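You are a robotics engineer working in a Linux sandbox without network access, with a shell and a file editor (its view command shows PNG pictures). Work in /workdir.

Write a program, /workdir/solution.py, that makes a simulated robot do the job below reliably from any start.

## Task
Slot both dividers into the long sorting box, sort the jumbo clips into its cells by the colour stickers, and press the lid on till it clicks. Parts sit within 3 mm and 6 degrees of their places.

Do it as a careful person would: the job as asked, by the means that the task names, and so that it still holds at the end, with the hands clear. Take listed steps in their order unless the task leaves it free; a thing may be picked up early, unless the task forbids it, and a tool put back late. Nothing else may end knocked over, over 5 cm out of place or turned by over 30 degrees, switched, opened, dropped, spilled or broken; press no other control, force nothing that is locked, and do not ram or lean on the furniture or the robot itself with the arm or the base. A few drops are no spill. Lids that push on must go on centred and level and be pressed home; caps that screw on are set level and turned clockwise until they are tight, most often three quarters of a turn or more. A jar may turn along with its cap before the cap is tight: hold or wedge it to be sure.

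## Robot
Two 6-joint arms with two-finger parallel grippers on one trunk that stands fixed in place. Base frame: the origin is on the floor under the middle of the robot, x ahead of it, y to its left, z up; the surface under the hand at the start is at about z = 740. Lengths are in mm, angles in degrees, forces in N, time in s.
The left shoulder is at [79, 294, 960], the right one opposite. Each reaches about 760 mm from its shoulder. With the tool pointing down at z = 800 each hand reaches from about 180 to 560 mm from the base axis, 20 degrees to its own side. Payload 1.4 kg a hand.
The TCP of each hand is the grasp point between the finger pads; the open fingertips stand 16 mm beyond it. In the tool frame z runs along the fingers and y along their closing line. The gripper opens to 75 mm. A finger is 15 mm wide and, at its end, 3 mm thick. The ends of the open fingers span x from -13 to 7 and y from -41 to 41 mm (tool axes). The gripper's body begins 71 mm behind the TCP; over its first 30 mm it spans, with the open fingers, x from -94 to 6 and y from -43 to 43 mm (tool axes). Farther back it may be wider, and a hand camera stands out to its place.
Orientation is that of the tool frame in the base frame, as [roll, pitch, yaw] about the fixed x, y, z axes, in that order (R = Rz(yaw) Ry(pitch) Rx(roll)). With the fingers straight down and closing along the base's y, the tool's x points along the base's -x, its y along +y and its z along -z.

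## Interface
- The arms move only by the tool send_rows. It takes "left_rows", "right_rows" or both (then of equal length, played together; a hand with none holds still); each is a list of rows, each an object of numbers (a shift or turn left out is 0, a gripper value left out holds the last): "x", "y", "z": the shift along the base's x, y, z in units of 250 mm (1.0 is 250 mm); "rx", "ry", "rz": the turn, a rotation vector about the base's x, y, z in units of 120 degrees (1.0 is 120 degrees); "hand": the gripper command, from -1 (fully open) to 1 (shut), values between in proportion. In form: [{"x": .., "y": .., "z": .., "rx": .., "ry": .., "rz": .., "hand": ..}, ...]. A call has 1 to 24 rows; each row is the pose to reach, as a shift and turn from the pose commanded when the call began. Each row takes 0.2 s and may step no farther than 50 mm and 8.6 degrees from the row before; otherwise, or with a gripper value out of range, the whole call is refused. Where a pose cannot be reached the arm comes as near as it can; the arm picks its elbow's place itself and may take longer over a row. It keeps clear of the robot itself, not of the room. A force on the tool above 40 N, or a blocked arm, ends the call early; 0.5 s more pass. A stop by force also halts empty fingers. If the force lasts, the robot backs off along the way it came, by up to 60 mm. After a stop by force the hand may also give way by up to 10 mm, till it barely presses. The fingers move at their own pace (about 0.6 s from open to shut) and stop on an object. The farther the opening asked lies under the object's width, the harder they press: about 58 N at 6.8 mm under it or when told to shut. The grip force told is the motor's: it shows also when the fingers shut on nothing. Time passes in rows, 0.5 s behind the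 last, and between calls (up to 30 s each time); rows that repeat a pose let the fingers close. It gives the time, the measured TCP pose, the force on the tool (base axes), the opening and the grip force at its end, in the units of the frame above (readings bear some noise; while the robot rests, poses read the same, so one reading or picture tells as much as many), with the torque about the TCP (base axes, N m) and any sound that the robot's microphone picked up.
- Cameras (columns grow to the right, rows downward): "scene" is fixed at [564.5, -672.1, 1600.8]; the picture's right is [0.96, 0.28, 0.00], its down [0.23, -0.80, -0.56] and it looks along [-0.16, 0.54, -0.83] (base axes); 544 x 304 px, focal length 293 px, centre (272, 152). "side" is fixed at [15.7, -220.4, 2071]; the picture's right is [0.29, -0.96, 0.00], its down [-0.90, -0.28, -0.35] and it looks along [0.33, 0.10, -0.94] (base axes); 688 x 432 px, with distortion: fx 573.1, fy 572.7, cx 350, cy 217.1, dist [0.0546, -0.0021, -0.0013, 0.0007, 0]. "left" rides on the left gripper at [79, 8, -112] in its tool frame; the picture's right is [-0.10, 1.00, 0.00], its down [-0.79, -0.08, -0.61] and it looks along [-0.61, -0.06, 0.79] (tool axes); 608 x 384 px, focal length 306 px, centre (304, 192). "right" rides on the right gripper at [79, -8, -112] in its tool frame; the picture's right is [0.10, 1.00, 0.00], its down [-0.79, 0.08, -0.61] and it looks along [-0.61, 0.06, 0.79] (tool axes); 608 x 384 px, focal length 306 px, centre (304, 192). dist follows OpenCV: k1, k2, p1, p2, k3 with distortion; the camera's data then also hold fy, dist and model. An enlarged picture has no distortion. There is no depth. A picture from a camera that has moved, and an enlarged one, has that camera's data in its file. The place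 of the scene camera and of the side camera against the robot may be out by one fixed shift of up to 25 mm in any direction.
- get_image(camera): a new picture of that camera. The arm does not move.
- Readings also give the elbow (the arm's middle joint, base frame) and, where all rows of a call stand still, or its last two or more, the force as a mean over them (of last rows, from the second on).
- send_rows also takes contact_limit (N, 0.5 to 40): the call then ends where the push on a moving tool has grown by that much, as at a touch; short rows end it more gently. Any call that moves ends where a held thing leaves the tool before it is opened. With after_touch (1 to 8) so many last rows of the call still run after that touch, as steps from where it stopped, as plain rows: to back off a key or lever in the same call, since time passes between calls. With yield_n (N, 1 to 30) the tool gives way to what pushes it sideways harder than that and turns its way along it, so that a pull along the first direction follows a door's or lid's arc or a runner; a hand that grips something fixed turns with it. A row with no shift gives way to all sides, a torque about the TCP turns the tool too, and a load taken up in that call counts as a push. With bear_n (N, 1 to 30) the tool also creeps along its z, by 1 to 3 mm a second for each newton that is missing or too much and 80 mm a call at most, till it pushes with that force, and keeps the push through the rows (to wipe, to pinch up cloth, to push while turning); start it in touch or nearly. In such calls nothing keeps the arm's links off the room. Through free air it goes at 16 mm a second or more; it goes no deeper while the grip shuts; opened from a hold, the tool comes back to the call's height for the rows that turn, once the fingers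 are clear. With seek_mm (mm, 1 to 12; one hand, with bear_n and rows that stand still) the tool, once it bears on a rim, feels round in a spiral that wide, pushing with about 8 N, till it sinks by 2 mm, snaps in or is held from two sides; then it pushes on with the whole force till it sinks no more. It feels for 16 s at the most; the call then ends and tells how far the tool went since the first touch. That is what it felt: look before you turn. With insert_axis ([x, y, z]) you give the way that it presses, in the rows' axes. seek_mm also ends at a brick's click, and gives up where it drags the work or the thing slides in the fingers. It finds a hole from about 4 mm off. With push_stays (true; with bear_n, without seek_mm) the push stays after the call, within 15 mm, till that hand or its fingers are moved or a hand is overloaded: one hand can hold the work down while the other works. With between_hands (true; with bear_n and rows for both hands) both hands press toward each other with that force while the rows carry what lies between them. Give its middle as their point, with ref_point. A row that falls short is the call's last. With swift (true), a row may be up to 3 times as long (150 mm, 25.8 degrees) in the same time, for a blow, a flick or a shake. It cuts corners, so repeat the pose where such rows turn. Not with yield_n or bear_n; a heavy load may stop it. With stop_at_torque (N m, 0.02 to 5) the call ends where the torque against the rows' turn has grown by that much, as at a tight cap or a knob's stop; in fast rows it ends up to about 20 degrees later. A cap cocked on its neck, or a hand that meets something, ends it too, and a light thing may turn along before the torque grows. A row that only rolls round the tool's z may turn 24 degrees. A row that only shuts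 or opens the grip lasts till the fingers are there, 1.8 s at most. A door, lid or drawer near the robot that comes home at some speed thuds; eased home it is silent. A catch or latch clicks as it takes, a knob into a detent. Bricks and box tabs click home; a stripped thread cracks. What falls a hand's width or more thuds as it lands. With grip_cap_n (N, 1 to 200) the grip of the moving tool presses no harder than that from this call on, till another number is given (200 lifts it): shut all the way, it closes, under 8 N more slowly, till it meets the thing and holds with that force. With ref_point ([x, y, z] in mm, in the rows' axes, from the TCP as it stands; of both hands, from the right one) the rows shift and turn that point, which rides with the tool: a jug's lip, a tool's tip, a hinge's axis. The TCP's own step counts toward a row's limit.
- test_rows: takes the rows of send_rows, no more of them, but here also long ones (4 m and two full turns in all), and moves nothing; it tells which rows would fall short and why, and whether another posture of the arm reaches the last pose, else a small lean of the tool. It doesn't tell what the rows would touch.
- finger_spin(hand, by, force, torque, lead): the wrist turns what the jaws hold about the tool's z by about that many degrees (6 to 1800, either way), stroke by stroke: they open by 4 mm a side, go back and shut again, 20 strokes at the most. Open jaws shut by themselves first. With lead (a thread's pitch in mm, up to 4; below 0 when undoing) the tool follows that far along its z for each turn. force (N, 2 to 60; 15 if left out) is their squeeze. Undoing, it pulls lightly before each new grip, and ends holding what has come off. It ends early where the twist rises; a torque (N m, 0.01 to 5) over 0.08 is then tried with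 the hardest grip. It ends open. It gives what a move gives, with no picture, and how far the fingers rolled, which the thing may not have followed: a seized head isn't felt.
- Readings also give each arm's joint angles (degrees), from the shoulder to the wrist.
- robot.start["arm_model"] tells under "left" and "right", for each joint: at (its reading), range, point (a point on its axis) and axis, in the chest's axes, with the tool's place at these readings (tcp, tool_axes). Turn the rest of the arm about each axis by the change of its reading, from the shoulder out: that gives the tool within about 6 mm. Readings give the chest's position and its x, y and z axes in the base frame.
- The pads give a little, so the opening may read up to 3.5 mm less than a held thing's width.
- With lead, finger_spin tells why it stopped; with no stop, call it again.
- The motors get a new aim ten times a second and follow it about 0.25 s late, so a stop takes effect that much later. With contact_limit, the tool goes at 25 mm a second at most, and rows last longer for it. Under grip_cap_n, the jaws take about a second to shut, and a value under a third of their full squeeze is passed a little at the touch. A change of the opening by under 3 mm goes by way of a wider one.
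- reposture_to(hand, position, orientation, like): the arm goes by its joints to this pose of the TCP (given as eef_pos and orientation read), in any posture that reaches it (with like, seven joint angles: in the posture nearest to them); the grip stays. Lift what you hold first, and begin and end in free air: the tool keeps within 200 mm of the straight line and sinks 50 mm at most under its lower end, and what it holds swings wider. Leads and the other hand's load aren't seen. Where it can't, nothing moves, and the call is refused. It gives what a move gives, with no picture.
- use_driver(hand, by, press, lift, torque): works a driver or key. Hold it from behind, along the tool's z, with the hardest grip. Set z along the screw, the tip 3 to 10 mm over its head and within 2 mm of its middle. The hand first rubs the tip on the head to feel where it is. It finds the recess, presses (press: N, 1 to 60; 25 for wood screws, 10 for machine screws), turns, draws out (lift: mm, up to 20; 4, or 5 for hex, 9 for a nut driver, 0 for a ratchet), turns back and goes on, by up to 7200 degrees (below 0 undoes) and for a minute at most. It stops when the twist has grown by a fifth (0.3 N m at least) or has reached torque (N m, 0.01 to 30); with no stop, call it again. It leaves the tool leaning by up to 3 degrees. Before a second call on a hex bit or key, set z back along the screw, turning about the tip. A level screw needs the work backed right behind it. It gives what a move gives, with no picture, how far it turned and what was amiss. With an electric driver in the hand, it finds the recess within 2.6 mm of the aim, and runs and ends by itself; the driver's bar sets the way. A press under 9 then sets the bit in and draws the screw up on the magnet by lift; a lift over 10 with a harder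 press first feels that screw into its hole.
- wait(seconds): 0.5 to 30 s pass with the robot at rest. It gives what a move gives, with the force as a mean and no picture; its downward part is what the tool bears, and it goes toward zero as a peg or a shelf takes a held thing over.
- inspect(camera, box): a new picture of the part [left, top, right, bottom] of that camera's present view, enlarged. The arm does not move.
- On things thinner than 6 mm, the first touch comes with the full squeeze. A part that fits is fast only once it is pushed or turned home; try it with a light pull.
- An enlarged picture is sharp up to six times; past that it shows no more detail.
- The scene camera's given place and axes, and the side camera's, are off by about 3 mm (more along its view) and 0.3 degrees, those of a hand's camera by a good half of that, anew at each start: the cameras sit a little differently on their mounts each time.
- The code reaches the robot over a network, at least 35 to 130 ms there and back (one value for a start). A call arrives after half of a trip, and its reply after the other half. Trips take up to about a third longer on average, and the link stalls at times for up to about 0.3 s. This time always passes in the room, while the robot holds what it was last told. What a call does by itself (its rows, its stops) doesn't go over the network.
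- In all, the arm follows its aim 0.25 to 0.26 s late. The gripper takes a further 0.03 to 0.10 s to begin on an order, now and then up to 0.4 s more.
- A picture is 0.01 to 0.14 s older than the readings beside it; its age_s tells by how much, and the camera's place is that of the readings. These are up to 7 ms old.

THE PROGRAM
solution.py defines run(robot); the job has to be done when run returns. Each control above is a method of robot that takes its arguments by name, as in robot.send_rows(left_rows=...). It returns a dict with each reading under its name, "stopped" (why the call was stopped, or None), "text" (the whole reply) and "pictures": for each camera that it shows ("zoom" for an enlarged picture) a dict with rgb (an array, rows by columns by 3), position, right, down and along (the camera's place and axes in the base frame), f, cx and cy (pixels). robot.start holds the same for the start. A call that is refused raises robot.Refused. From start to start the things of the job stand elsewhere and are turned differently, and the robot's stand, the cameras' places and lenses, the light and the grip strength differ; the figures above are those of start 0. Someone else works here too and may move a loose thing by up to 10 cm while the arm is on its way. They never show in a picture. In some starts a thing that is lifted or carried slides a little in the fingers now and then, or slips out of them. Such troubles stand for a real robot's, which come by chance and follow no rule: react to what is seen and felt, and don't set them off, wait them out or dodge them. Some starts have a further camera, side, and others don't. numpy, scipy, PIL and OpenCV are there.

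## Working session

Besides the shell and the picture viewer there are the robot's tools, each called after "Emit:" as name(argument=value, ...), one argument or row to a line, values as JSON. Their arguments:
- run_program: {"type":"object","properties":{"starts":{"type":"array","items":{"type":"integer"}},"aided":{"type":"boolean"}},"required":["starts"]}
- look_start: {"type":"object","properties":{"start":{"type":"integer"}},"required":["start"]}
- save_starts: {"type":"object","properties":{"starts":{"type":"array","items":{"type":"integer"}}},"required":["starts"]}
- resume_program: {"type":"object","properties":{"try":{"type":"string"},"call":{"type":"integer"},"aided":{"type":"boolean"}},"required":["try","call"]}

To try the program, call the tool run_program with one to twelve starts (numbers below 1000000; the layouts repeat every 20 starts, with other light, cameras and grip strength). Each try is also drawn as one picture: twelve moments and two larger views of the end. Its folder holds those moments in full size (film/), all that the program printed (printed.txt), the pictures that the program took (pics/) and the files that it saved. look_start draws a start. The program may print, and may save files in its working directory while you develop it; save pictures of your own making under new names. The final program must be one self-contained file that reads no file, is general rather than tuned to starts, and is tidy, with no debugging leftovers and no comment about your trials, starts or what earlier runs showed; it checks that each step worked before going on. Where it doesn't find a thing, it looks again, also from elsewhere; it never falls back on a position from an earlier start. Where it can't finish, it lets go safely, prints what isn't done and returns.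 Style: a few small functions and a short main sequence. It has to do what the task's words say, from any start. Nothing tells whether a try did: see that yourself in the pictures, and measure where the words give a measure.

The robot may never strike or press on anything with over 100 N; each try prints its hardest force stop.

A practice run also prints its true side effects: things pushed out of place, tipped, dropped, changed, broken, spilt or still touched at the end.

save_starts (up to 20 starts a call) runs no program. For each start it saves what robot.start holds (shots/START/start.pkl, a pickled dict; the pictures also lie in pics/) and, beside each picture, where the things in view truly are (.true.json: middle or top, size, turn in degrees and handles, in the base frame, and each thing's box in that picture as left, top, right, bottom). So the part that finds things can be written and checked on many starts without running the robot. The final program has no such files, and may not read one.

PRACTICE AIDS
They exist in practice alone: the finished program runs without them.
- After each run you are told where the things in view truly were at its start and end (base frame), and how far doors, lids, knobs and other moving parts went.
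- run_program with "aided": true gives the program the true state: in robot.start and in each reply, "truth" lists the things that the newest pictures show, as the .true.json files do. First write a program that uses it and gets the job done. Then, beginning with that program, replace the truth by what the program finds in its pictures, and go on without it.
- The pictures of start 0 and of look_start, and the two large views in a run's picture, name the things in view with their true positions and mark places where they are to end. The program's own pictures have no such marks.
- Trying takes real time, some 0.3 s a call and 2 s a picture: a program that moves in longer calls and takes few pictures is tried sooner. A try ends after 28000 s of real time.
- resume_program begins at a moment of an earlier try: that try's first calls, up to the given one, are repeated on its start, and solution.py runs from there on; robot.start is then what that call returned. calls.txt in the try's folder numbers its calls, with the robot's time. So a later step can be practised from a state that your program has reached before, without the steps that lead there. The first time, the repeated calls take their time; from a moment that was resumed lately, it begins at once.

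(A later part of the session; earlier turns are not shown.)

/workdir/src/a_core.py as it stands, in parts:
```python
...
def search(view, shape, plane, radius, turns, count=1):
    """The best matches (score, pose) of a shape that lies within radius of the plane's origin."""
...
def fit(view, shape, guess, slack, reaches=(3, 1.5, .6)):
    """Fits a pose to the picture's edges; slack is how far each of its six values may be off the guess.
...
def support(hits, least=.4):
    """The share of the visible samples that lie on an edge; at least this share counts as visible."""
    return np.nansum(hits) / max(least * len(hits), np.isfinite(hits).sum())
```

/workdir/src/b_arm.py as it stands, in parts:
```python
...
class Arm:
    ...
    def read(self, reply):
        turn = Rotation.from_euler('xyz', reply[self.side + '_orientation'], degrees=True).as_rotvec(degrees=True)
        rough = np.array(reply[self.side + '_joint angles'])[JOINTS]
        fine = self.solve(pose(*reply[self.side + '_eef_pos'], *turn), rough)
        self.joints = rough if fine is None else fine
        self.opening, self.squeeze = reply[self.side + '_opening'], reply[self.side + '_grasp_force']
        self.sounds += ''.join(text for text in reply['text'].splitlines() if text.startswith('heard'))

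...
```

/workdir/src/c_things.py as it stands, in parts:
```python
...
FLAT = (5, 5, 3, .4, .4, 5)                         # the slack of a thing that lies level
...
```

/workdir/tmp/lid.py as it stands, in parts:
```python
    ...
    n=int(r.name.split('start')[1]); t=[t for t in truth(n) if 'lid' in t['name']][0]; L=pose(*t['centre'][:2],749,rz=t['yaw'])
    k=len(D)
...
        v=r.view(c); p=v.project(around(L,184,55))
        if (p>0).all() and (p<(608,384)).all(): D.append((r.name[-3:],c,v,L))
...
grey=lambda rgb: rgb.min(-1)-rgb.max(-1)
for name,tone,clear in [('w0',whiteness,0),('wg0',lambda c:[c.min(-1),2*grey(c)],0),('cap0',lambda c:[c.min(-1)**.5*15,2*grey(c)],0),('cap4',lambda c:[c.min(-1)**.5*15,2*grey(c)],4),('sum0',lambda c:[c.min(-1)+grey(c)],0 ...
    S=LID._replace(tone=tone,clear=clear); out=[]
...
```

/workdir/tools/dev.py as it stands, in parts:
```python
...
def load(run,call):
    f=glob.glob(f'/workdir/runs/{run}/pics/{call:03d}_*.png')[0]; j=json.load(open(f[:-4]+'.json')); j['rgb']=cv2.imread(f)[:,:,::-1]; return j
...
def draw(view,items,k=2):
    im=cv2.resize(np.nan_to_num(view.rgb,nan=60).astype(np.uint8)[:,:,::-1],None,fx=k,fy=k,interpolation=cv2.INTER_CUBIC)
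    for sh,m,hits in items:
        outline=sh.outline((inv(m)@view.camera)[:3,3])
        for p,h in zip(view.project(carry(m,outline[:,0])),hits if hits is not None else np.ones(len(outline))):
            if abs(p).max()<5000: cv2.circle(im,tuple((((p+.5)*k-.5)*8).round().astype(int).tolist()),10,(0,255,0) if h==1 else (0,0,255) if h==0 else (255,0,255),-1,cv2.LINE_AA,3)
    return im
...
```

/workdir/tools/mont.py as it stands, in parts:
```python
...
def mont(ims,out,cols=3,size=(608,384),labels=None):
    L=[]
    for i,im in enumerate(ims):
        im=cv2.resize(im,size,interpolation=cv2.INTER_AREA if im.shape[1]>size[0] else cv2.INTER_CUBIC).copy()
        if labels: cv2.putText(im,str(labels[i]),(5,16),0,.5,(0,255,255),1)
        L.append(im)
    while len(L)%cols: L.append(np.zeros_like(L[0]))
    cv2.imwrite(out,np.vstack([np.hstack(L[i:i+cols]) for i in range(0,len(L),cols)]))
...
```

```bash
cd /workdir && rm -f tmp/a.png; python - <<'E'
s=open('tmp/lid.py').read()
s=s.replace("for c in sorted(r.num)[2:12]:\n","k=len(D)\n    for c in [c for c in sorted(r.num) if c>52 and r.views[c][0][2,3]>980 and any('lid' in u['name'] and norm(np.subtract(u['centre'],t['centre']))<4 for u in r.log[c][2]['truth'])]:\n        if len(D)>k+3: break\n")
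s=s.replace("('w4',whiteness,4),","").replace("('wg4',lambda c:[c.min(-1),2*grey(c)],4),","('cap0',lambda c:[c.min(-1)**.5*15,2*grey(c)],0),").replace(",('rel4',lambda c:[c.min(-1)/2,200*(c.min(-1)+15)/(c.max(-1)+15)],4)",",('half4',lambda c:[c.min(-1)/2,2*grey(c)],4)")
open('tmp/lid.py','w').write(s)
E
python tmp/lid.py &
cat > tmp/col2.py <<'E'
exec(open('/workdir/tools/dev.py').read())
F=pickle.load(open('tmp/col.pkl','rb'))
def feat(C,q):
    C=C[C.max(1)>=np.percentile(C.max(1),15)]
    s=np.ptp(C,axis=1)/(C.max(1)+10); c=np.median(C[s>=np.percentile(s,q)],0); return c/c.max()
for q in (0,50,70):
    R=[]
    for n,c,h,st,C in F:
        f=feat(C,q); d=norm(st-f,axis=1); k=d.argmin(); w=f/st[2]; R.append((k,np.sort(d)[1]-d[k],1-w.min()/w.max(),h))
    R=np.array(R); print(q,np.bincount(R[:,0].astype(int)))
    for k in range(5): S=R[R[:,0]==k]; print('  ',k,'margin',np.sort(S[:,1])[:4],'sat',np.percentile(S[:,2],[0,5,50,95,100]),'survey margin',S[S[:,3]==1,1].min().round(2))
E
python tmp/col2.py; wait
```

```text
0 [73 56 54 61 51]
   0 margin [0.03 0.05 0.21 0.22] sat [0.24 0.38 0.55 0.61 0.63] survey margin 0.39
   1 margin [0.15 0.26 0.31 0.37] sat [0.41 0.47 0.55 0.58 0.59] survey margin 0.38
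   2 margin [0.07 0.13 0.3  0.3 ] sat [0.   0.01 0.02 0.12 0.35] survey margin 0.3
   3 margin [0.1  0.12 0.23 0.27] sat [0.38 0.53 0.7  0.75 0.76] survey margin 0.1
   4 margin [0.   0.13 0.14 0.21] sat [0.31 0.43 0.76 0.85 0.88] survey margin 0.24
50 [73 56 52 61 53]
   0 margin [0.12 0.14 0.15 0.17] sat [0.27 0.44 0.61 0.65 0.68] survey margin 0.39
   1 margin [0.28 0.38 0.39 0.41] sat [0.45 0.5  0.57 0.61 0.62] survey margin 0.42
   2 margin [0.35 0.37 0.37 0.39] sat [0.   0.01 0.02 0.06 0.11] survey margin 0.39
   3 margin [0.19 0.22 0.29 0.29] sat [0.48 0.61 0.74 0.79 0.81] survey margin 0.19
   4 margin [0.09 0.19 0.19 0.2 ] sat [0.36 0.5  0.81 0.89 0.91] survey margin 0.19
70 [73 56 52 61 53]
   0 margin [0.12 0.12 0.14 0.14] sat [0.29 0.5  0.64 0.7  0.71] survey margin 0.37
   1 margin [0.34 0.37 0.41 0.42] sat [0.46 0.52 0.58 0.62 0.63] survey margin 0.41
   2 margin [0.35 0.37 0.39 0.39] sat [0.01 0.01 0.02 0.07 0.1 ] survey margin 0.35
   3 margin [0.26 0.29 0.29 0.3 ] sat [0.51 0.67 0.77 0.81 0.83] survey margin 0.29
   4 margin [0.16 0.16 0.16 0.2 ] sat [0.4  0.53 0.83 0.91 0.92] survey margin 0.16
55
w0 [0.37 0.39 0.45 0.46 0.51 0.6  0.61 0.67 0.68 0.68] 0.85 [743.29 747.47 748.65] [('rt7', 87), ('135', 165), ('108', 56)]
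wg0 [0.38 0.47 0.54 0.54 0.58 0.61 0.62 0.7  0.72 0.74] 0.91 [741.7  746.98 748.91] [('rt7', 87), ('rt7', 56), ('105', 453)]
cap0 [0.38 0.53 0.54 0.57 0.59 0.62 0.7  0.73 0.74 0.75] 0.9 [742.92 747.41 749.09] [('rt7', 87), ('108', 56), ('rt7', 56)]
cap4 [0.38 0.52 0.53 0.58 0.59 0.61 0.62 0.7  0.72 0.73] 0.87 [742.98 747.41 749.09] [('rt7', 87), ('108', 56), ('rt7', 56)]
sum0 [0.35 0.41 0.49 0.5  0.53 0.57 0.59 0.61 0.73 0.74] 0.93 [742.29 747.15 748.67] [('rt7', 87), ('135', 165), ('135', 103)]
half4 [0.39 0.53 0.53 0.54 0.59 0.6  0.66 0.73 0.74 0.75] 0.9 [743.56 747.41 749.1 ] [('rt7', 87), ('108', 56), ('135', 103)]
```

```bash
cd /workdir && rm -f tmp/a.png; cat >> tmp/col2.py <<'E'
for wb in (0,1):
    def tint(c,w): c=c/w if wb else c; c=(c-c.min())/c.max(); return c/max(c.max(),.4)
    M=np.array([(lambda d:(d.argmin(),*np.sort(d)[:2]))(norm([tint(s,st[2])-tint(feat(C,70),st[2]) for s in st],axis=1)) for n,c,h,st,C in F])
    print('WB',wb,np.bincount(M[:,0].astype(int)),M[np.argsort(M[:,2]-M[:,1])[:5]].tolist())
E
python tmp/col2.py | grep WB | sed 's/\([0-9]\.[0-9][0-9]\)[0-9]*/\1/g'; python - <<'E'
s=open('/workdir/tmp/lid.py').read(); exec(s[:s.index('for name,tone')])
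S=LID._replace(tone=lambda c:[c.min(-1)/2,2*grey(c)],clear=0); O=[]
for n,c,v,L in D:
    f=[fit(v,S,g,FLAT,(5,2,.8)) for _,g in search(v,S,L,30,range(-6,7,3),2)]
    at,h=max(f,key=lambda x:support(x[1])); O.append((support(h),draw(v,[(S,at,h)],1),f'{n} {c} {support(h):.2f}'))
O=sorted(O,key=first)[:6]; mont([o[1] for o in O],'tmp/a.png',3,size=(608,384),labels=[o[2] for o in O])
E
```

```text
WB 0 [73 56 52 61 53] [[2.0, 0.14, 0.27], [2.0, 0.08, 0.33], [0.0, 0.26, 0.55], [2.0, 0.19, 0.50], [2.0, 0.04, 0.36]]
WB 1 [73 56 52 61 53] [[2.0, 0.27, 0.78], [0.0, 0.20, 0.74], [3.0, 0.07, 0.63], [2.0, 0.23, 0.80], [4.0, 0.06, 0.64]]
55
```

View /workdir/tmp/a.png

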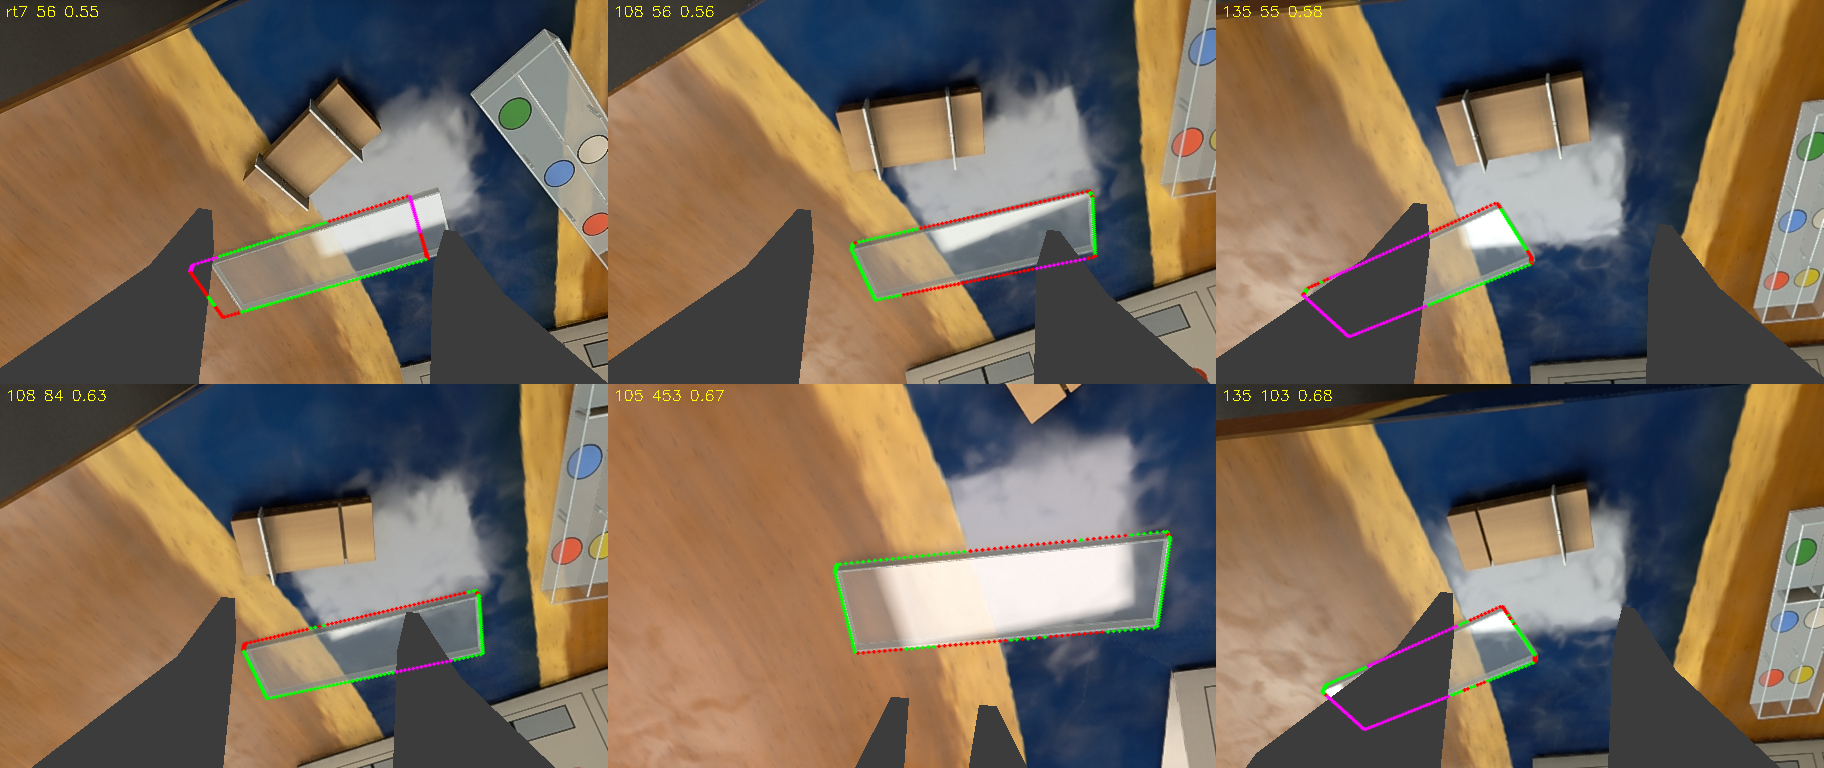

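```bash
cd /workdir && wc -l src/*.py tools/*.py && cat src/a_core.py src/b_arm.py
```

```text
  233 src/a_core.py
  210 src/b_arm.py
   92 src/c_things.py
   65 src/d_moves.py
  119 src/e_bench.py
  408 src/f_steps.py
   83 tools/base.py
   19 tools/check.py
   30 tools/dev.py
   44 tools/harness.py
    9 tools/judge.py
   19 tools/layouts.py
   12 tools/mont.py
   14 tools/picks.py
   20 tools/show.py
    6 tools/sub.py
   75 tools/vis0.py
 1458 total
from collections import namedtuple
from contextlib import suppress
from itertools import product

import cv2
import numpy as np
from numpy.linalg import inv, norm
from scipy.ndimage import gaussian_filter1d
from scipy.optimize import least_squares
from scipy.spatial.transform import Rotation

# ---------------------------------------------------------------- poses (4 x 4, mm and degrees)


def pose(x=0, y=0, z=0, rx=0, ry=0, rz=0):
    """The pose with this shift and rotation vector."""
    m = np.eye(4)
    m[:3, :3] = cv2.Rodrigues(np.radians([rx, ry, rz]))[0]
    m[:3, 3] = x, y, z
    return m


def twist(m):
    """Shift and rotation vector of a pose."""
    return np.r_[m[:3, 3], Rotation.from_matrix(m[:3, :3]).as_rotvec(degrees=True)]


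def carry(m, points):
    return points @ m[:3, :3].T + m[:3, 3]


def heading(m):
    return np.degrees(np.arctan2(m[1, 0], m[0, 0]))


def level(m, z):
    """The pose laid flat at height z."""
    return pose(m[0, 3], m[1, 3], z, rz=heading(m))


def first(pair):
    return pair[0]


def apart(a, b):
    """Distance between two poses as seen from above."""
    return norm(a[:2, 3] - b[:2, 3])


# ---------------------------------------------------------------- outlines
# An outline is an array of edge samples: a point, the edge's direction, and the way to its brighter side.


def line(a, b, bright, step=2.0):
    a, b = np.array(a, float), np.array(b, float)
    n = max(2, round(norm(b - a) / step))
    return np.stack(np.broadcast_arrays(a + np.outer(np.arange(n) + .5, b - a) / n, (b - a) / norm(b - a), bright), 1)


def arc(x, y, radius, start=0, end=360, n=40):
    angles = np.radians(start + (end - start) * (np.arange(n) + .5) / n)
    outward = np.c_[np.cos(angles), np.sin(angles), np.zeros(n)]
    return np.stack([[x, y, 0] + radius * outward, np.cross([0, 0, 1], outward), outward], 1)


def cuboid(size, eye):
    """The silhouette of a cuboid whose origin is the middle of its top."""
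    half, axes, middle = np.array(size) / 2, np.eye(3), np.array([0, 0, -size[2] / 2])
    edges = []
    for (i, j, k), a, b in product([(0, 1, 2), (1, 2, 0), (2, 0, 1)], (-1, 1), (-1, 1)):
        if (a * (eye - middle)[i] > half[i]) != (b * (eye - middle)[j] > half[j]):
            outward = a * axes[i] + b * axes[j]
            ends = middle + half * [outward - axes[k], outward + axes[k]]
            edges.append(line(*ends, -outward, size[k] ** .5 / 4))
    return np.vstack(edges)


def wire(path, radius, eye):
    """The edges of a round wire along this path, but for those where it lies against itself."""
    side = np.cross(path[:, 1], eye - path[:, 0])
    side *= radius / norm(side, axis=1)[:, None]
    edges = np.vstack([np.stack([path[:, 0] + s * side, path[:, 1], -s * side], 1) for s in (-1, 1)])
    beyond = (edges[:, 0] - edges[:, 2]) * [1, 1, 0]
    return edges[norm(beyond[:, None] - path[:, 0], axis=2).min(1) > 1.5 * radius]


# A tone turns colours into one or more kinds of brightness; an edge may show in any of them.


def brightest(rgb):
    return [rgb.max(-1)]


def whiteness(rgb):
    return [rgb.min(-1)]


def woodiness(rgb):
    return [rgb[..., 0] - rgb[..., 2], rgb[..., 2]]


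def contrast(rgb):
    return [sign * rgb[..., channel] for sign in (-1, 1) for channel in (0, 2)]


# outline(eye) is what shows from that place; faint is the least slope of an edge, mm the grain of a search,
# blur the size of the glints that are smoothed away, and clear how far round an edge no stronger one lies.
Shape = namedtuple('Shape', 'name outline tone faint mm blur clear', defaults=[0, 0])

# ---------------------------------------------------------------- finding shapes in a picture


class View:
    """A picture with its camera's pose; what the gripper hides is NaN."""

    def __init__(self, picture, camera, hulls=()):
        self.rgb = picture['rgb'].astype(np.float32)
        self.f, self.centre = picture['f'], np.array([picture['cx'], picture['cy']]) - .5
        self.camera = camera
        hidden = np.zeros(self.rgb.shape[:2], np.uint8)
        for hull in hulls:
            cv2.fillConvexPoly(hidden, cv2.convexHull(self.project(hull).round().astype(np.int32)), 1)
        self.rgb[hidden > 0] = np.nan

    def project(self, points):
        p = carry(inv(self.camera), points)
        return p[..., :2] / np.maximum(p[..., 2:], 1) * self.f + self.centre

    def sample(self, pixels):
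        return cv2.remap(self.rgb, pixels.astype(np.float32), None, cv2.INTER_LINEAR, borderValue=(np.nan,) * 3)

    def colour(self, points):
        """The median colour at those of these points that show."""
        colours = self.sample(self.project(points)[None])[0]
        colours = colours[np.isfinite(colours[:, 0])]
        return np.median(colours, 0) + 1 if len(colours) else np.ones(3)

    def flatten(self, plane, half, mm):
        """The square of that plane round its origin, seen straight on, at mm to the pixel."""
        x, y = np.meshgrid(*[np.arange(-half, half + 1) * mm] * 2)
        return self.sample(self.project(carry(plane, np.dstack([x, y, 0 * x]))))


def edge_maps(grey, faint):
    """For 16 directions, how clear an edge near every second pixel gets brighter that way (0 to 1)."""
    grey = cv2.GaussianBlur(grey, (5, 5), .8)
    gx, gy = cv2.Sobel(grey, -1, 1, 0, scale=1 / 8), cv2.Sobel(grey, -1, 0, 1, scale=1 / 8)
    size = np.hypot(gx, gy) + 1e-6
    clear = size ** 2 / (size ** 2 + faint ** 2)
    maps = []
    for a in np.arange(16, dtype=np.float32) * np.pi / 8:
        one = np.nan_to_num(clear * np.clip((gx * np.cos(a) + gy * np.sin(a)) / size * 9 - 7.8, 0, 1), nan=.3)
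        maps.append(cv2.GaussianBlur(cv2.dilate(one, np.ones((3, 3), np.uint8)), (0, 0), .67)[::2, ::2])
    return maps


def search(view, shape, plane, radius, turns, count=1):
    """The best matches (score, pose) of a shape that lies within radius of the plane's origin."""
    eye, mm = (inv(plane) @ view.camera)[:3, 3], shape.mm
    outlines = [carry(pose(rz=turn), shape.outline(carry(pose(rz=-turn), eye))[::2]) for turn in turns]
    places = [eye + (o[:, 0] - eye) * eye[2] / (eye[2] - o[:, 0, 2:]) for o in outlines]
    places = [np.round(place[:, :2] / mm).astype(int) for place in places]
    span, rim = int(radius / mm), max(abs(p).max() for p in places) + 1
    flat = view.flatten(plane, 2 * (span + rim), mm / 2)
    maps = np.max([edge_maps(grey, shape.faint * 2) for grey in shape.tone(flat)], 0)
    n = 2 * span + 1
    best, turned = np.zeros((n, n), np.float32), np.zeros((n, n))
    for turn, outline, place in zip(turns, outlines, places):
        ways = np.round(np.arctan2(outline[:, 2, 1], outline[:, 2, 0]) * 8 / np.pi).astype(int) % 16
        score = sum(maps[way, y:y + n, x:x + n] for way, (x, y) in zip(ways, place + rim)) / len(outline)
        turned[score > best] = turn
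        best = np.maximum(best, score)
    found = []
    for _ in range(count):
        y, x = np.unravel_index(best.argmax(), best.shape)
        found.append((float(best[y, x]), plane @ pose((x - span) * mm, (y - span) * mm, rz=turned[y, x])))
        cv2.circle(best, (int(x), int(y)), int(12 / mm), 0, -1)
    return found


def find_edges(view, shape, outline, at, reach):
    """For each sample: the pixel of the best edge within reach, its normal in mm per pixel, if seen, if found."""
    points = carry(at, outline[:, 0])
    pixels = view.project(points)
    along, bright = (view.project(carry(at, outline[:, 0] + .1 * outline[:, k])) - pixels for k in (1, 2))
    along /= norm(along, axis=1)[:, None] + 1e-9
    normal = along[:, ::-1] * [1, -1]
    normal *= np.sign((normal * bright).sum(1))[:, None]
    scale = view.f / np.maximum(carry(inv(view.camera), points)[:, 2], 20)
    sigma = max(1.5, 2 * shape.blur * np.median(scale))
    steps = np.arange(-(n := int(2 * reach * np.median(scale) + 2 * sigma) + 4), n + 1) / 2
    rays = pixels[:, None] + steps[:, None] * normal[:, None]
    profiles = shape.tone(np.mean([view.sample(rays + k * along[:, None]) for k in (-1.5, -.5, .5, 1.5)], 0))
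    slope = 2 * gaussian_filter1d(profiles, sigma, order=1, truncate=2.7).max(0)
    seen = np.isfinite(slope[:, n])
    slope = np.nan_to_num(slope, nan=np.inf)
    peaks = (slope > np.roll(slope, 1, 1).clip(shape.faint)) & (slope >= np.roll(slope, -1, 1)) & np.isfinite(slope)
    merit = np.sqrt(np.where(peaks, slope, 0)) * (1 - .6 * (2 * steps / n) ** 2)
    i, k = np.arange(len(points)), merit[:, 3:-3].argmax(1) + 3
    found = seen & peaks[i, k]
    before, peak, after = (np.where(found, slope[i, k + d], 1 - abs(d)) for d in (-1, 0, 1))
    offset = steps[k] + (after - before) / (2 * peak - before - after) / 4
    return pixels + offset[:, None] * normal, normal / scale[:, None], seen, found


def fit(view, shape, guess, slack, reaches=(3, 1.5, .6)):
    """Fits a pose to the picture's edges; slack is how far each of its six values may be off the guess.

    Gives the pose and, for each sample, 1 if it lies on an edge, 0 if not and NaN if it is hidden."""
    change, prior = np.zeros(6), np.diag(1 / np.square(slack, dtype=float))
    for reach in reaches:
        at = guess @ pose(*change)
        outline = shape.outline((inv(at) @ view.camera)[:3, 3])
        pixels, normal, seen, found = find_edges(view, shape, outline, at, max(reach, shape.clear))
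        pixel = np.median(norm(normal, axis=1))

        def misses(c):
            return ((view.project(carry(guess @ pose(*c), outline[:, 0])) - pixels) * normal).sum(1)

        for soft in np.geomspace(reach / 2, max(.3 * pixel, reach / 8), 7):
            miss = misses(change)
            jacobian = np.stack([misses(change + d) - miss for d in np.eye(6) / 100], 1) * 100
            weighted = jacobian.T * found / (1 + (miss / soft) ** 2) ** 2 / (1.5 * soft) ** 2
            change -= np.linalg.solve(weighted @ jacobian + prior, weighted @ miss + prior @ change)
    close = abs(misses(change)) < max(.3, shape.blur, .7 * pixel)
    return guess @ pose(*change), np.where(seen, found & close, np.nan)


def support(hits, least=.4):
    """The share of the visible samples that lie on an edge; at least this share counts as visible."""
    return np.nansum(hits) / max(least * len(hits), np.isfinite(hits).sum())


# ---------------------------------------------------------------- one arm with its camera

TABLE = 740.0
TIP = 16.0                                          # from the TCP to the fingertips
DOWN = pose(ry=180)                                 # fingers down, camera toward the robot
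FRICTION = np.array([.2, .85, .45, .4, .3, .45])    # degrees by which each joint trails its command
WAY = np.array([1, 1, 1, -1, 1, 1])                 # the way each joint turns as the hand settles
JOINTS = [0, 1, 3, 4, 5, 6]                         # the entries of the joint readings that move
BEAM = np.array([(0, 0, 825), (120, 416, 18)])      # middle and half size of the beam that bears the shoulders
HAND = np.array([(x, s * y, z, radius) for s in (-1, 1)     # balls round the gripper and its camera
                 for x, y, z, radius in [(-78, 38, -62, 73), (0, 53, -50, 56), (104, 8, -130, 40)]])


def finger_outline(opening):
    edges = [((7, 2.9, 13), (7, 7.45, -12), (0, 1, 0), 2), ((7, 10.65, -20), (7, 19.85, -42), (0, 1, 0), 3),
             ((6.5, .6, 15.5), (6.5, 2.4, 15.5), (1, 0, 1), .25), ((4, .15, 16), (-5, .15, 16), (0, 0, 1), 1),
             ((-8.85, .1, 12), (-46.1, 1.4, -30), (-1, 0, 0), 4)]
    finger = np.vstack([line(*edge) for edge in edges])
    finger[:, 0, 1] += opening / 2
    return np.vstack([finger, finger * [1, -1, 1]])


def gripper_hulls(opening):
    """Convex pieces, in the tool frame, that cover the fingers and the body with a little to spare."""
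    cuts = [np.array([[x, opening / 2 + y, z] for x in (7.6, back) for y in (-.6, outer)])
            for z, back, outer in ((16.4, -7, 3.3), (-15, -35, 9), (-52, -68, 26), (-95, -95, 28))]
    finger = [np.vstack(cuts[i:i + 2]) for i in range(3)]
    body = np.array([[x, y, z] for x in (8, -95) for y in (-58, 58) for z in (-62, -95)])
    return finger + [piece * [1, -1, 1] for piece in finger] + [body]


class Trouble(Exception):
    """A step did not work."""


class Arm:
    """Moves one hand to true poses. Its joint offsets and camera mount are learnt from its own pictures."""

    def __init__(self, robot, side):
        self.robot, self.side = robot, side
        model, chest = robot.start['arm_model'][side], np.array(robot.start['chest position'])
        self.zero, self.limits, points, axes = (np.array(model[k])[JOINTS] for k in ('at', 'range', 'point', 'axis'))
        self.points, self.axes = points + chest, axes / norm(axes, axis=1)[:, None]
        turn = Rotation.from_matrix(np.transpose(model['tool_axes'])).as_rotvec(degrees=True)
        self.home = pose(*(model['tcp'] + chest), *turn)
        self.offsets, self.sounds, self.view, self.load = np.zeros(6), '', None, None
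        self.read(robot.start)
        self.aim = self.joints
        self.lens = lens = robot.start['pictures'][side]
        turn = Rotation.from_matrix(np.transpose([lens[k] for k in ('right', 'down', 'along')]))
        self.mount = inv(self.tool) @ pose(*lens['position'], *turn.as_rotvec(degrees=True))

    def chain(self, joints):
        """The displacement of each link from where it was at the start."""
        links = [np.eye(4)]
        for axis, point, angle in zip(self.axes, self.points, joints - self.zero):
            step = pose(0, 0, 0, *axis * angle)
            step[:3, 3] = point - step[:3, :3] @ point
            links.append(links[-1] @ step)
        return np.array(links[1:])

    def forward(self, joints):
        return self.chain(joints)[-1] @ self.home

    def solve(self, target, joints=(10, 40, 80, 55, 90, 0)):
        """The joint angles that give this pose, or None."""
        for _ in range(25):
            links = self.chain(joints)
            tool = links[-1] @ self.home
            miss = np.r_[target[:3, 3] - tool[:3, 3], twist(target @ inv(tool))[3:]]
            if abs(miss).max() < .002:
                return np.r_[joints[:5], (joints[5] + 180) % 360 - 180]
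            axes, points = (np.einsum('kij,kj->ki', links[:, :3, :3], v) for v in (self.axes, self.points))
            rates = np.c_[np.radians(np.cross(axes, tool[:3, 3] - points - links[:, :3, 3])), axes]
            step = np.linalg.solve(rates @ rates.T + 1e-4 * np.eye(6), rates @ miss)
            joints = joints + step * min(1, 25 / abs(step).max())
        return None

    def room(self, target):
        """Degrees left at this pose to a joint's limit, to a straight elbow or to the robot's own body."""
        joints = self.solve(target)
        if joints is None:
            return -99
        joints = joints - self.offsets
        gaps = norm((abs(carry(self.forward(joints), HAND[:, :3]) - BEAM[0]) - BEAM[1]).clip(0), axis=1) - HAND[:, 3]
        return min(*(joints - self.limits[:, 0]), *(self.limits[:, 1] - joints), (joints[2] - 17) / 4, *gaps / 2)

    @property
    def tool(self):
        return self.forward(self.joints + self.offsets)

    def read(self, reply):
        turn = Rotation.from_euler('xyz', reply[self.side + '_orientation'], degrees=True).as_rotvec(degrees=True)
        rough = np.array(reply[self.side + '_joint angles'])[JOINTS]
        fine = self.solve(pose(*reply[self.side + '_eef_pos'], *turn), rough)
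        self.joints = rough if fine is None else fine
        self.opening, self.squeeze = reply[self.side + '_opening'], reply[self.side + '_grasp_force']
        self.sounds += ''.join(text for text in reply['text'].splitlines() if text.startswith('heard'))

    def call(self, control, **arguments):
        try:
            return getattr(self.robot, control)(**arguments)
        except self.robot.Refused as refusal:
            raise Trouble(f'{control} was refused: {refusal}') from refusal

    def send(self, poses, opening=None, **options):
        """Commands these poses, one to a row."""
        hand = {} if opening is None else {'hand': float(np.clip(1 - opening / 37.5, -1, 1))}
        for i in range(0, len(poses), 20):
            begin, part = self.forward(self.aim), poses[i:i + 20]
            rows = [np.r_[(m[:3, 3] - begin[:3, 3]) / 250, twist(m @ inv(begin))[3:] / 120].tolist() for m in part]
            rows = [dict(zip(('x', 'y', 'z', 'rx', 'ry', 'rz'), row), **hand) for row in rows]
            reply = self.call('send_rows', **{self.side + '_rows': rows}, **options)
            self.read(reply)
            aim = self.solve(part[-1], self.joints)
            self.aim = self.joints if aim is None or reply['stopped'] else aim
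            if reply['stopped']:
                raise Trouble(f'the {self.side} arm was stopped: {reply["stopped"]}')

    def ramp(self, begin, end, rows):
        """Poses along a straight line between joint angles, with the height kept from sagging."""
        poses = [self.forward(joints) for joints in np.linspace(begin, end, rows + 1)]
        for m, z in zip(poses, np.linspace(poses[0][2, 3], poses[-1][2, 3], rows + 1)):
            m[2, 3] = z
        return poses[1:]

    def paced(self, begin, end, step):
        """A ramp with rows of at most step mm and 7.5 degrees."""
        trial = [self.forward(begin)] + self.ramp(begin, end, 6)
        rows = 6 * max(max(norm(d[:3]) / step, norm(d[3:]) / 7.5) for d in map(twist, inv(trial[:-1]) @ trial[1:]))
        return self.ramp(begin, end, int(rows) + 1)

    def angles(self, target):
        if self.room(target) < -2:
            raise Trouble(f'the {self.side} arm cannot reach {target[:3, 3].round()}')
        return self.solve(target) - self.offsets

    def move(self, *targets, opening=None, step=35.0, **options):
        """Goes through these poses at step mm to the row, each joint led by its friction."""
        poses, joints, aim = [], self.joints, self.aim
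        for target in targets:
            goal = self.angles(target)
            lead = FRICTION * np.clip((goal - joints) / .1, -1, 1)
            poses += self.paced(aim, joints + lead, 25) + self.paced(joints + lead, goal + lead, step)
            joints, aim = goal, goal + lead
        self.send(poses, opening, **options)
        if norm(twist(inv(self.tool) @ targets[-1]) * [1, 1, 1, 3, 3, 3]) > 25:
            self.aim = self.joints
            raise Trouble(f'the {self.side} arm fell short')

    def settle(self, target, gain, opening=None):
        """Comes to rest at a near pose, always from the same side, so that friction and play repeat.

        This share of the miss is learnt for the next moves."""
        above, goal = self.angles(pose(z=3) @ target), self.angles(target)
        back, lead = above - WAY * (FRICTION + .7), WAY * FRICTION
        self.send(self.ramp(self.aim, back, 1 + int(abs(back - self.aim).max() / 3)) + [self.forward(back)]
                  + self.ramp(back, above + lead, 3) + self.ramp(above + lead, goal + lead, 2), opening)
        self.aim = self.aim + gain * np.clip(self.joints - goal, -.8, .8)

    def slide(self, *shifts, step=2.0, **options):
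        """Shifts the commanded pose in straight lines through these offsets."""
        path = [np.zeros(3)]
        for shift in shifts:
            path += list(np.linspace(path[-1], shift, 2 + int(norm(shift - path[-1]) / step))[1:])
        self.send([pose(*shift) @ self.forward(self.aim) for shift in path[1:]], **options)

    def grip(self, opening, **options):
        self.send([self.forward(self.aim)], opening, **options)

    def calibrate(self, sightings, height):
        """Learns the joint offsets from (joint angles, pose in the tool frame) of one level thing at this height."""
        def places(offsets):
            return [self.forward(joints + offsets) @ seen for joints, seen in sightings]

        def misses(x):
            return np.r_[x[:6] / 3, np.ravel([twist(inv(guess @ pose(x[6], x[7], rz=x[8])) @ m) / [1, 1, .7, .2, .2, .2]
                                              for m in places(x[:6])])]

        guess = level(places(self.offsets)[-1], height)
        result = least_squares(misses, np.r_[self.offsets, 0, 0, 0], loss='soft_l1')
        dbg('residual', abs(result.fun).max())
        if abs(result.fun).max() > 8:
            raise Trouble('the views do not agree')
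        self.offsets = result.x[:6]
        return places(self.offsets)[-1]

    def look(self, points=None, masked=True):
        """A new view from this hand, enlarged as far as these points stay in it."""
        camera = self.tool @ self.mount
        if points is None:
            picture = self.call('get_image', camera=self.side)['pictures'][self.side]
        else:
            size = np.array(self.lens['rgb'].shape[1::-1])
            pixels = View(self.lens, camera).project(points).clip(0, size)
            half = size * max(1 / 6, *np.ptp(pixels, axis=0) / size) / 2
            middle = ((pixels.min(0) + pixels.max(0)) / 2).clip(half, size - half)
            box = np.r_[middle - half, middle + half].round().astype(int).tolist()
            picture = self.call('inspect', camera=self.side, box=box)['pictures']['zoom']
        self.view = View(picture, camera, [carry(self.tool, hull) for hull in gripper_hulls(self.opening) if masked])
        return self.view

    def find_fingers(self):
        """Corrects the camera's mount by where the open fingers show; tells if they were clear enough."""
        shape = Shape('fingers', lambda eye: finger_outline(self.opening), brightest, 1, 1)
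        view = self.look(carry(self.tool, np.array([[7, -52, 28], [7, 52, 28], [7, 0, -30]])), masked=False)
        fingers, hits = fit(view, shape, self.tool, (4, 4, 4, .1, .1, .1), (6, 3, 1.5, .6))
        if support(hits) > .75:
            self.mount = inv(fingers) @ view.camera
        return support(hits) > .75
```

```bash
cd /workdir && cat src/c_things.py src/d_moves.py src/e_bench.py
```

```text
# ---------------------------------------------------------------- the things of the job

FLOOR, RIM = TABLE + 1.3, 19.7                      # the box's frame lies on its floor; its rim is this far above
CELLS = [(x * 59.85, y * 12.45) for x, y in [(-1, -1), (0, -1), (0, 1), (1, -1), (1, 1)]]
RINGS = np.vstack([arc(x, y, 10.5) for x, y in CELLS])
CLIP_PATH = np.vstack([line((-11.3, 4.75, 0), (19.5, 4.75, 0), 0), arc(19.5, 0, 4.75, -90, 90, 14),
                       line((19.5, -4.75, 0), (-20.3, -4.75, 0), 0), arc(-20.3, -.83, 3.92, 90, 270, 14),
                       line((-20.3, 3.1, 0), (8.3, 3.1, 0), 0), arc(8.3, 0, 3.1, -90, 90, 10),
                       line((8.3, -3.1, 0), (-9, -3.1, 0), 0)])


def box_outline(eye):
    walls = cuboid((180, 51, 21), eye - [0, 0, RIM])[::2]
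    walls[:, 0, 2] += RIM
    return np.vstack([RINGS, walls])


def block_outline(eye):
    """The block's silhouette, the edges of its top and the near lips of its two slots."""
    lips = [line((x + 1.3 * near, -20, 0), (x + 1.3 * near, 20, 0), (near, 0, 0))
            for x in (-25, 25) for near in [np.sign(eye[0] - x)]]
    return np.vstack([cuboid((90, 40, 14), eye)[::2], cuboid((90, 40, .01), np.array([0, 0, 1])), *lips])


def divider_outline(eye):
    """What shows of a divider between the fingers: its top, and the bottom and sides of both legs."""
    near = .75 * np.sign(eye[0])
    edges = [line((-near, -19, -.1), (-near, 19, -.1), (0, 0, -1), 1.3)]
    for s in (-1, 1):
        edges += [line((near, 2.5 * s, -17.9), (near, 22 * s, -17.9), (0, 0, 1), 1.3),
                  line((near, 23.5 * s, -17), (near, 23.5 * s, -9), (0, -s, 0), .6),
                  line((near, 1.3 * s, -17), (near, 1.3 * s, -12), (0, s, 0), 1)]
    return np.vstack(edges)


BOX = Shape('box', box_outline, lambda rgb: brightest(rgb) + whiteness(rgb), 1, 2)
STICKERS = Shape('box', lambda eye: RINGS, brightest, 1, 2)
BLOCK = Shape('block', block_outline, woodiness, 1, 2)
STANDING = Shape('standing divider', lambda eye: cuboid((1.8, 47, 10), eye), contrast, 1, 1)
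DIVIDER = Shape('divider', divider_outline, contrast, 1.5, .7)
CLIP = Shape('clip', lambda eye: wire(CLIP_PATH, .75, eye), brightest, 2, 1, .4)
CLIP_LOOKS = [CLIP] + [CLIP._replace(tone=lambda rgb, c=channel, s=sign: [s * rgb[..., c]], faint=1)
                       for channel in (2, 0, 1) for sign in (-1, 1)]    # for grounds other than the dark mat
LID = Shape('lid', lambda eye: cuboid((184, 55, 9), eye), whiteness, 1, 2, clear=4)

FLAT = (5, 5, 3, .4, .4, 5)                         # the slack of a thing that lies level
LOOSE = (8, 8, 10, 5, 5, 5)
ANY_HEIGHT = (5, 5, 8, 1, 1, 5)
HALF_TURN = pose(rz=180)
FLIPS = [np.eye(4), HALF_TURN, pose(rx=180), pose(ry=180)]


def refine(view, shape, guess, slack):
    """The support and pose of a shape that lies all but at the guess."""
    at, hits = fit(view, shape, guess, slack, np.geomspace(2.3 * shape.mm, max(.4, 1.5 * shape.blur), 4))
    return support(hits), at


def match(view, shape, guess, radius, slack=FLAT, turn=6):
    """The support and pose of the best fit near the guess; a clip may lie either way round and either side up."""
    fits = []
    for look, flip in product(CLIP_LOOKS, FLIPS) if shape is CLIP else [(shape, np.eye(4))]:
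        for _, at in [(0, guess @ flip), *search(view, look, guess @ flip, radius, range(-turn, turn + 1, 2), 2)]:
            share, at = refine(view, look, at, slack)
            fits.append((share, at @ flip))
        if max(fits, key=first)[0] > .92:
            break
    return max(fits, key=first)


def see(arm, shape, guess, radius=8, slack=FLAT, least=.6):
    """Looks closely at a thing that should be within radius of the guess, and gives its pose."""
    points = carry(guess, shape.outline(np.array([1, 1, 300]))[:, 0])
    corners = np.array(list(product((-radius - 4, radius + 4), (-radius - 4, radius + 4), [0])))
    view = arm.look(np.vstack(points + corners[:, None]), masked=shape is not DIVIDER)
    share, at = match(view, shape, guess, radius, slack)
    dbg('see', shape.name, share, twist(inv(guess) @ at), at[2, 3])
    if share < least:
        raise Trouble(f'the {shape.name} is not where it was')
    return at


def around(at, length, width):
    """The corners of a rectangle about this pose."""
    return carry(at, np.array(list(product((-length / 2, length / 2), (-width / 2, width / 2), [0]))))


def hue(view, at, outline):
    colour = view.colour(carry(at, outline[:, 0]))
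    return colour / colour.max()


# ---------------------------------------------------------------- reaching

CRUISE = TABLE + 66                                 # the TCP's height between places


def stance(lean, side=0):
    """The tool's pose with its fingertips at the origin, leaning about the closing line and sideways."""
    return pose(rx=side) @ pose(ry=-lean) @ DOWN @ pose(z=-TIP)


def raised(m):
    return pose(z=max(0, CRUISE - m[2, 3])) @ m


def facing(arm, at, hold):
    """The room that the arm has with this hold on a thing, and the thing's pose turned the better way round."""
    return max(((min(arm.room(m @ hold), arm.room(raised(m @ hold))), m) for m in (at, at @ HALF_TURN)), key=first)


def reach(arms, places, holds):
    """The first hold with which one of the arms reaches all places, as (arm, hold), or None."""
    return next(((arm, hold) for hold, arm in product(holds, arms)
                 if all(facing(arm, at, hold)[0] > 4 for at in places)), None)


def plan(arms, places, holds):
    if choice := reach(arms, places, holds):
        return choice
    raise Trouble('out of reach')


def travel(arm, target, opening=None):
    stops = [raised(m) for m in (arm.tool, target) if m[2, 3] < CRUISE - 8]
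    arm.move(*stops, target, opening=opening)


def rise(arm):
    arm.move(raised(arm.tool), step=12)


def line_up(arm, wanted, height, points, tolerance, opening=None):
    """Settles at a height over the tool pose that wanted() sees, till these tool points are plumb over their places.

    Gives the drop that is left."""
    goal = wanted()
    for attempt in range(14):
        arm.settle(pose(z=height) @ goal, max(.3, .8 / (1 + attempt / 2)), opening)
        goal = wanted()
        miss = carry(arm.tool, np.array(points)) - carry(goal, np.array(points))
        dbg('miss', (miss @ level(goal, 0)[:3, :3]).ravel())
        if norm(miss[:, :2], axis=1).max() < tolerance * (1 + attempt / 14):
            return miss[:, 2].mean()
    raise Trouble('the hand did not line up')


def overlook(arm, spot, height=350, roll=0, size=300):
    """Brings the camera over a spot of the table, with the fingers out of the way, and looks at it."""
    offset = spot[:2, 3] - arm.points[0, :2]
    out = np.clip(norm(offset) - .43 * height, 70, 430 - height / 2)
    slant = np.degrees(np.arctan2(norm(offset) - out, height))
    camera = pose(*arm.points[0, :2], TABLE + height, rz=np.degrees(np.arctan2(offset[1], offset[0]))) @ pose(out)
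    travel(arm, camera @ pose(ry=-slant) @ pose(rz=roll) @ pose(ry=21) @ DOWN @ pose(*-arm.mount[:3, 3]))
    return arm.look(arc(*spot[:2, 3], size / 2)[:, 0] + [0, 0, TABLE])


# ---------------------------------------------------------------- what is known of the table

SPOTS = [pose(x, y) for x, y in [(290, 240), (490, 240), (490, 80), (290, 80), (290, -100), (490, -100),
                                 (490, -280), (490, -460), (290, -460), (290, -280)]]
HEIGHTS = {'box': FLOOR, 'block': TABLE + 14, 'lid': TABLE + 9}


class Bench:
    """The two arms, and where they last saw the things."""

    def __init__(self, robot):
        self.arms = [Arm(robot, side) for side in ('right', 'left')]
        self.arm, self.views, self.places, self.stickers = None, [], {}, {}
        self.sorted, self.freed = [], []            # the cells that clips went to, and their places on the mat

    @property
    def box(self):
        return self.places['box']

    def use(self, arm):
        """Makes this the working arm and moves any other out of its way."""
        if arm is not self.arm:
            for other in self.arms:
                if other is not arm:
                    side = np.sign(other.points[0, 1])
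                    travel(other, pose(z=max(0, CRUISE + 30 - other.tool[2, 3])) @ other.tool)
                    travel(other, pose(250, 470 * side, 950, rz=30 * side) @ DOWN)
        self.arm = arm

    def survey(self):
        """Looks over all of the table that the arms reach."""
        self.use(self.arms[0])
        self.views = [(spot, overlook(self.arm, spot)) for spot in SPOTS]

    def plausible(self, view, shape, at):
        """Tells a thing from other rectangles by its colour and place."""
        if shape is BLOCK:
            red, green, blue = hue(view, at, arc(0, 0, 13))
            return red == 1 and .55 < green < .92 and .2 < blue < .75
        if shape is LID:
            edge = shape.outline((inv(at) @ view.camera)[:3, 3])
            return apart(at, self.box) > 40 and view.colour(carry(at, edge[:, 0] + edge[:, 2])).min() > 85
        return True

    def matches(self, view, spot, shape):
        """Each (merit, pose) of a large thing near the spot; what is hidden of it lowers the merit."""
        found = []
        for rise_by in (0, -16, 16) if shape is BOX else (0,):
            plane = pose(*spot[:2, 3], HEIGHTS[shape.name] + rise_by)
            for _, guess in search(view, shape, plane, 130, range(0, 360 if shape is BOX else 180, 3), 2):
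                at, hits = fit(view, shape, guess, LOOSE if shape is BOX else FLAT, (5, 2, .8))
                if self.plausible(view, shape, at):
                    found.append((np.nan_to_num(hits, nan=.25).mean(), at))
        return found

    def find(self, shape, arm=None):
        """Finds a large thing: where it was last, else where the survey shows it, else by a new survey."""
        def guesses():
            if shape.name in self.places:
                yield self.places[shape.name]
            for _ in range(2):
                found = [one for spot, view in self.views for one in self.matches(view, spot, shape)]
                yield from (at for _, at in sorted(found, key=first, reverse=True)[:2])
                self.survey()

        for at in guesses():
            self.use(arm or min(self.arms, key=lambda arm: norm(at[:2, 3] - arm.points[0, :2])))
            for roll in (0, 25):
                spot, view = at, overlook(self.arm, at, 300, roll, 380)
                merit, at = max(self.matches(view, spot, shape), key=first, default=(0, at))
                dbg('find', shape.name, merit, twist(at))
                if merit > .65 and apart(spot, at) < 40:
                    self.places[shape.name] = level(at, at[2, 3])
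                    return self.places[shape.name]
        raise Trouble(f'the {shape.name} is nowhere to be seen')

    def track(self, shape, radius=10):
        """Looks again, from where the hand is, at a large thing."""
        name = shape.name
        self.places[name] = see(self.arm, shape, level(self.places[name], HEIGHTS[name]), radius, FLAT, .38)
        return self.places[name]

    def calibrate(self):
        """Each arm learns its camera's mount, its joint offsets and the stickers' colours from views of the box."""
        centres = []
        for arm in self.arms:
            box, sightings, hues, mounted = self.find(BOX, arm), [], [], False
            for roll in (0, -40, 40):
                overlook(arm, box, 220, roll)
                mounted = mounted or arm.find_fingers()
                box = see(arm, BOX, box, 30, LOOSE)
                sightings.append((arm.joints, inv(arm.view.camera) @ box))
                hues.append([hue(arm.view, box, arc(x, y, 6)) for x, y in CELLS])
                box = arm.calibrate([(joints, arm.mount @ seen) for joints, seen in sightings], FLOOR)
            dbg('calibrated', arm.side, mounted, arm.offsets, twist(box), np.median(hues, 0).ravel())
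            self.places['box'], self.stickers[arm] = level(box, FLOOR), np.median(hues, 0)
            centres.append(box[:2, 3])
        swings = [np.radians(np.cross([0, 0, 1], self.box[:3, 3] - arm.points[0]))[:2] for arm in self.arms]
        turns = np.linalg.solve(np.c_[swings[0], -swings[1]], centres[1] - centres[0])
        if abs(turns).max() > 5:
            raise Trouble('the arms do not agree on where the box is')
        for arm, turn in zip(self.arms, turns):
            arm.offsets[0] += turn
        self.box[:2, 3] += swings[1] * turns[1]
        dbg('turns', turns, twist(self.box))

    def over_box(self, seat, hold, shape=BOX):
        """Carries the hand over a seat of the box, wherever that has got to; gives the seat as the hand faces it."""
        for attempt in range(2):
            faced = inv(self.box) @ facing(self.arm, self.box @ seat, hold)[1]
            travel(self.arm, raised(self.box @ faced @ hold))
            try:
                self.track(shape, 14)
                return faced
            except Trouble:
                self.find(BOX, self.arm)
        raise Trouble('the box is lost from view')
```

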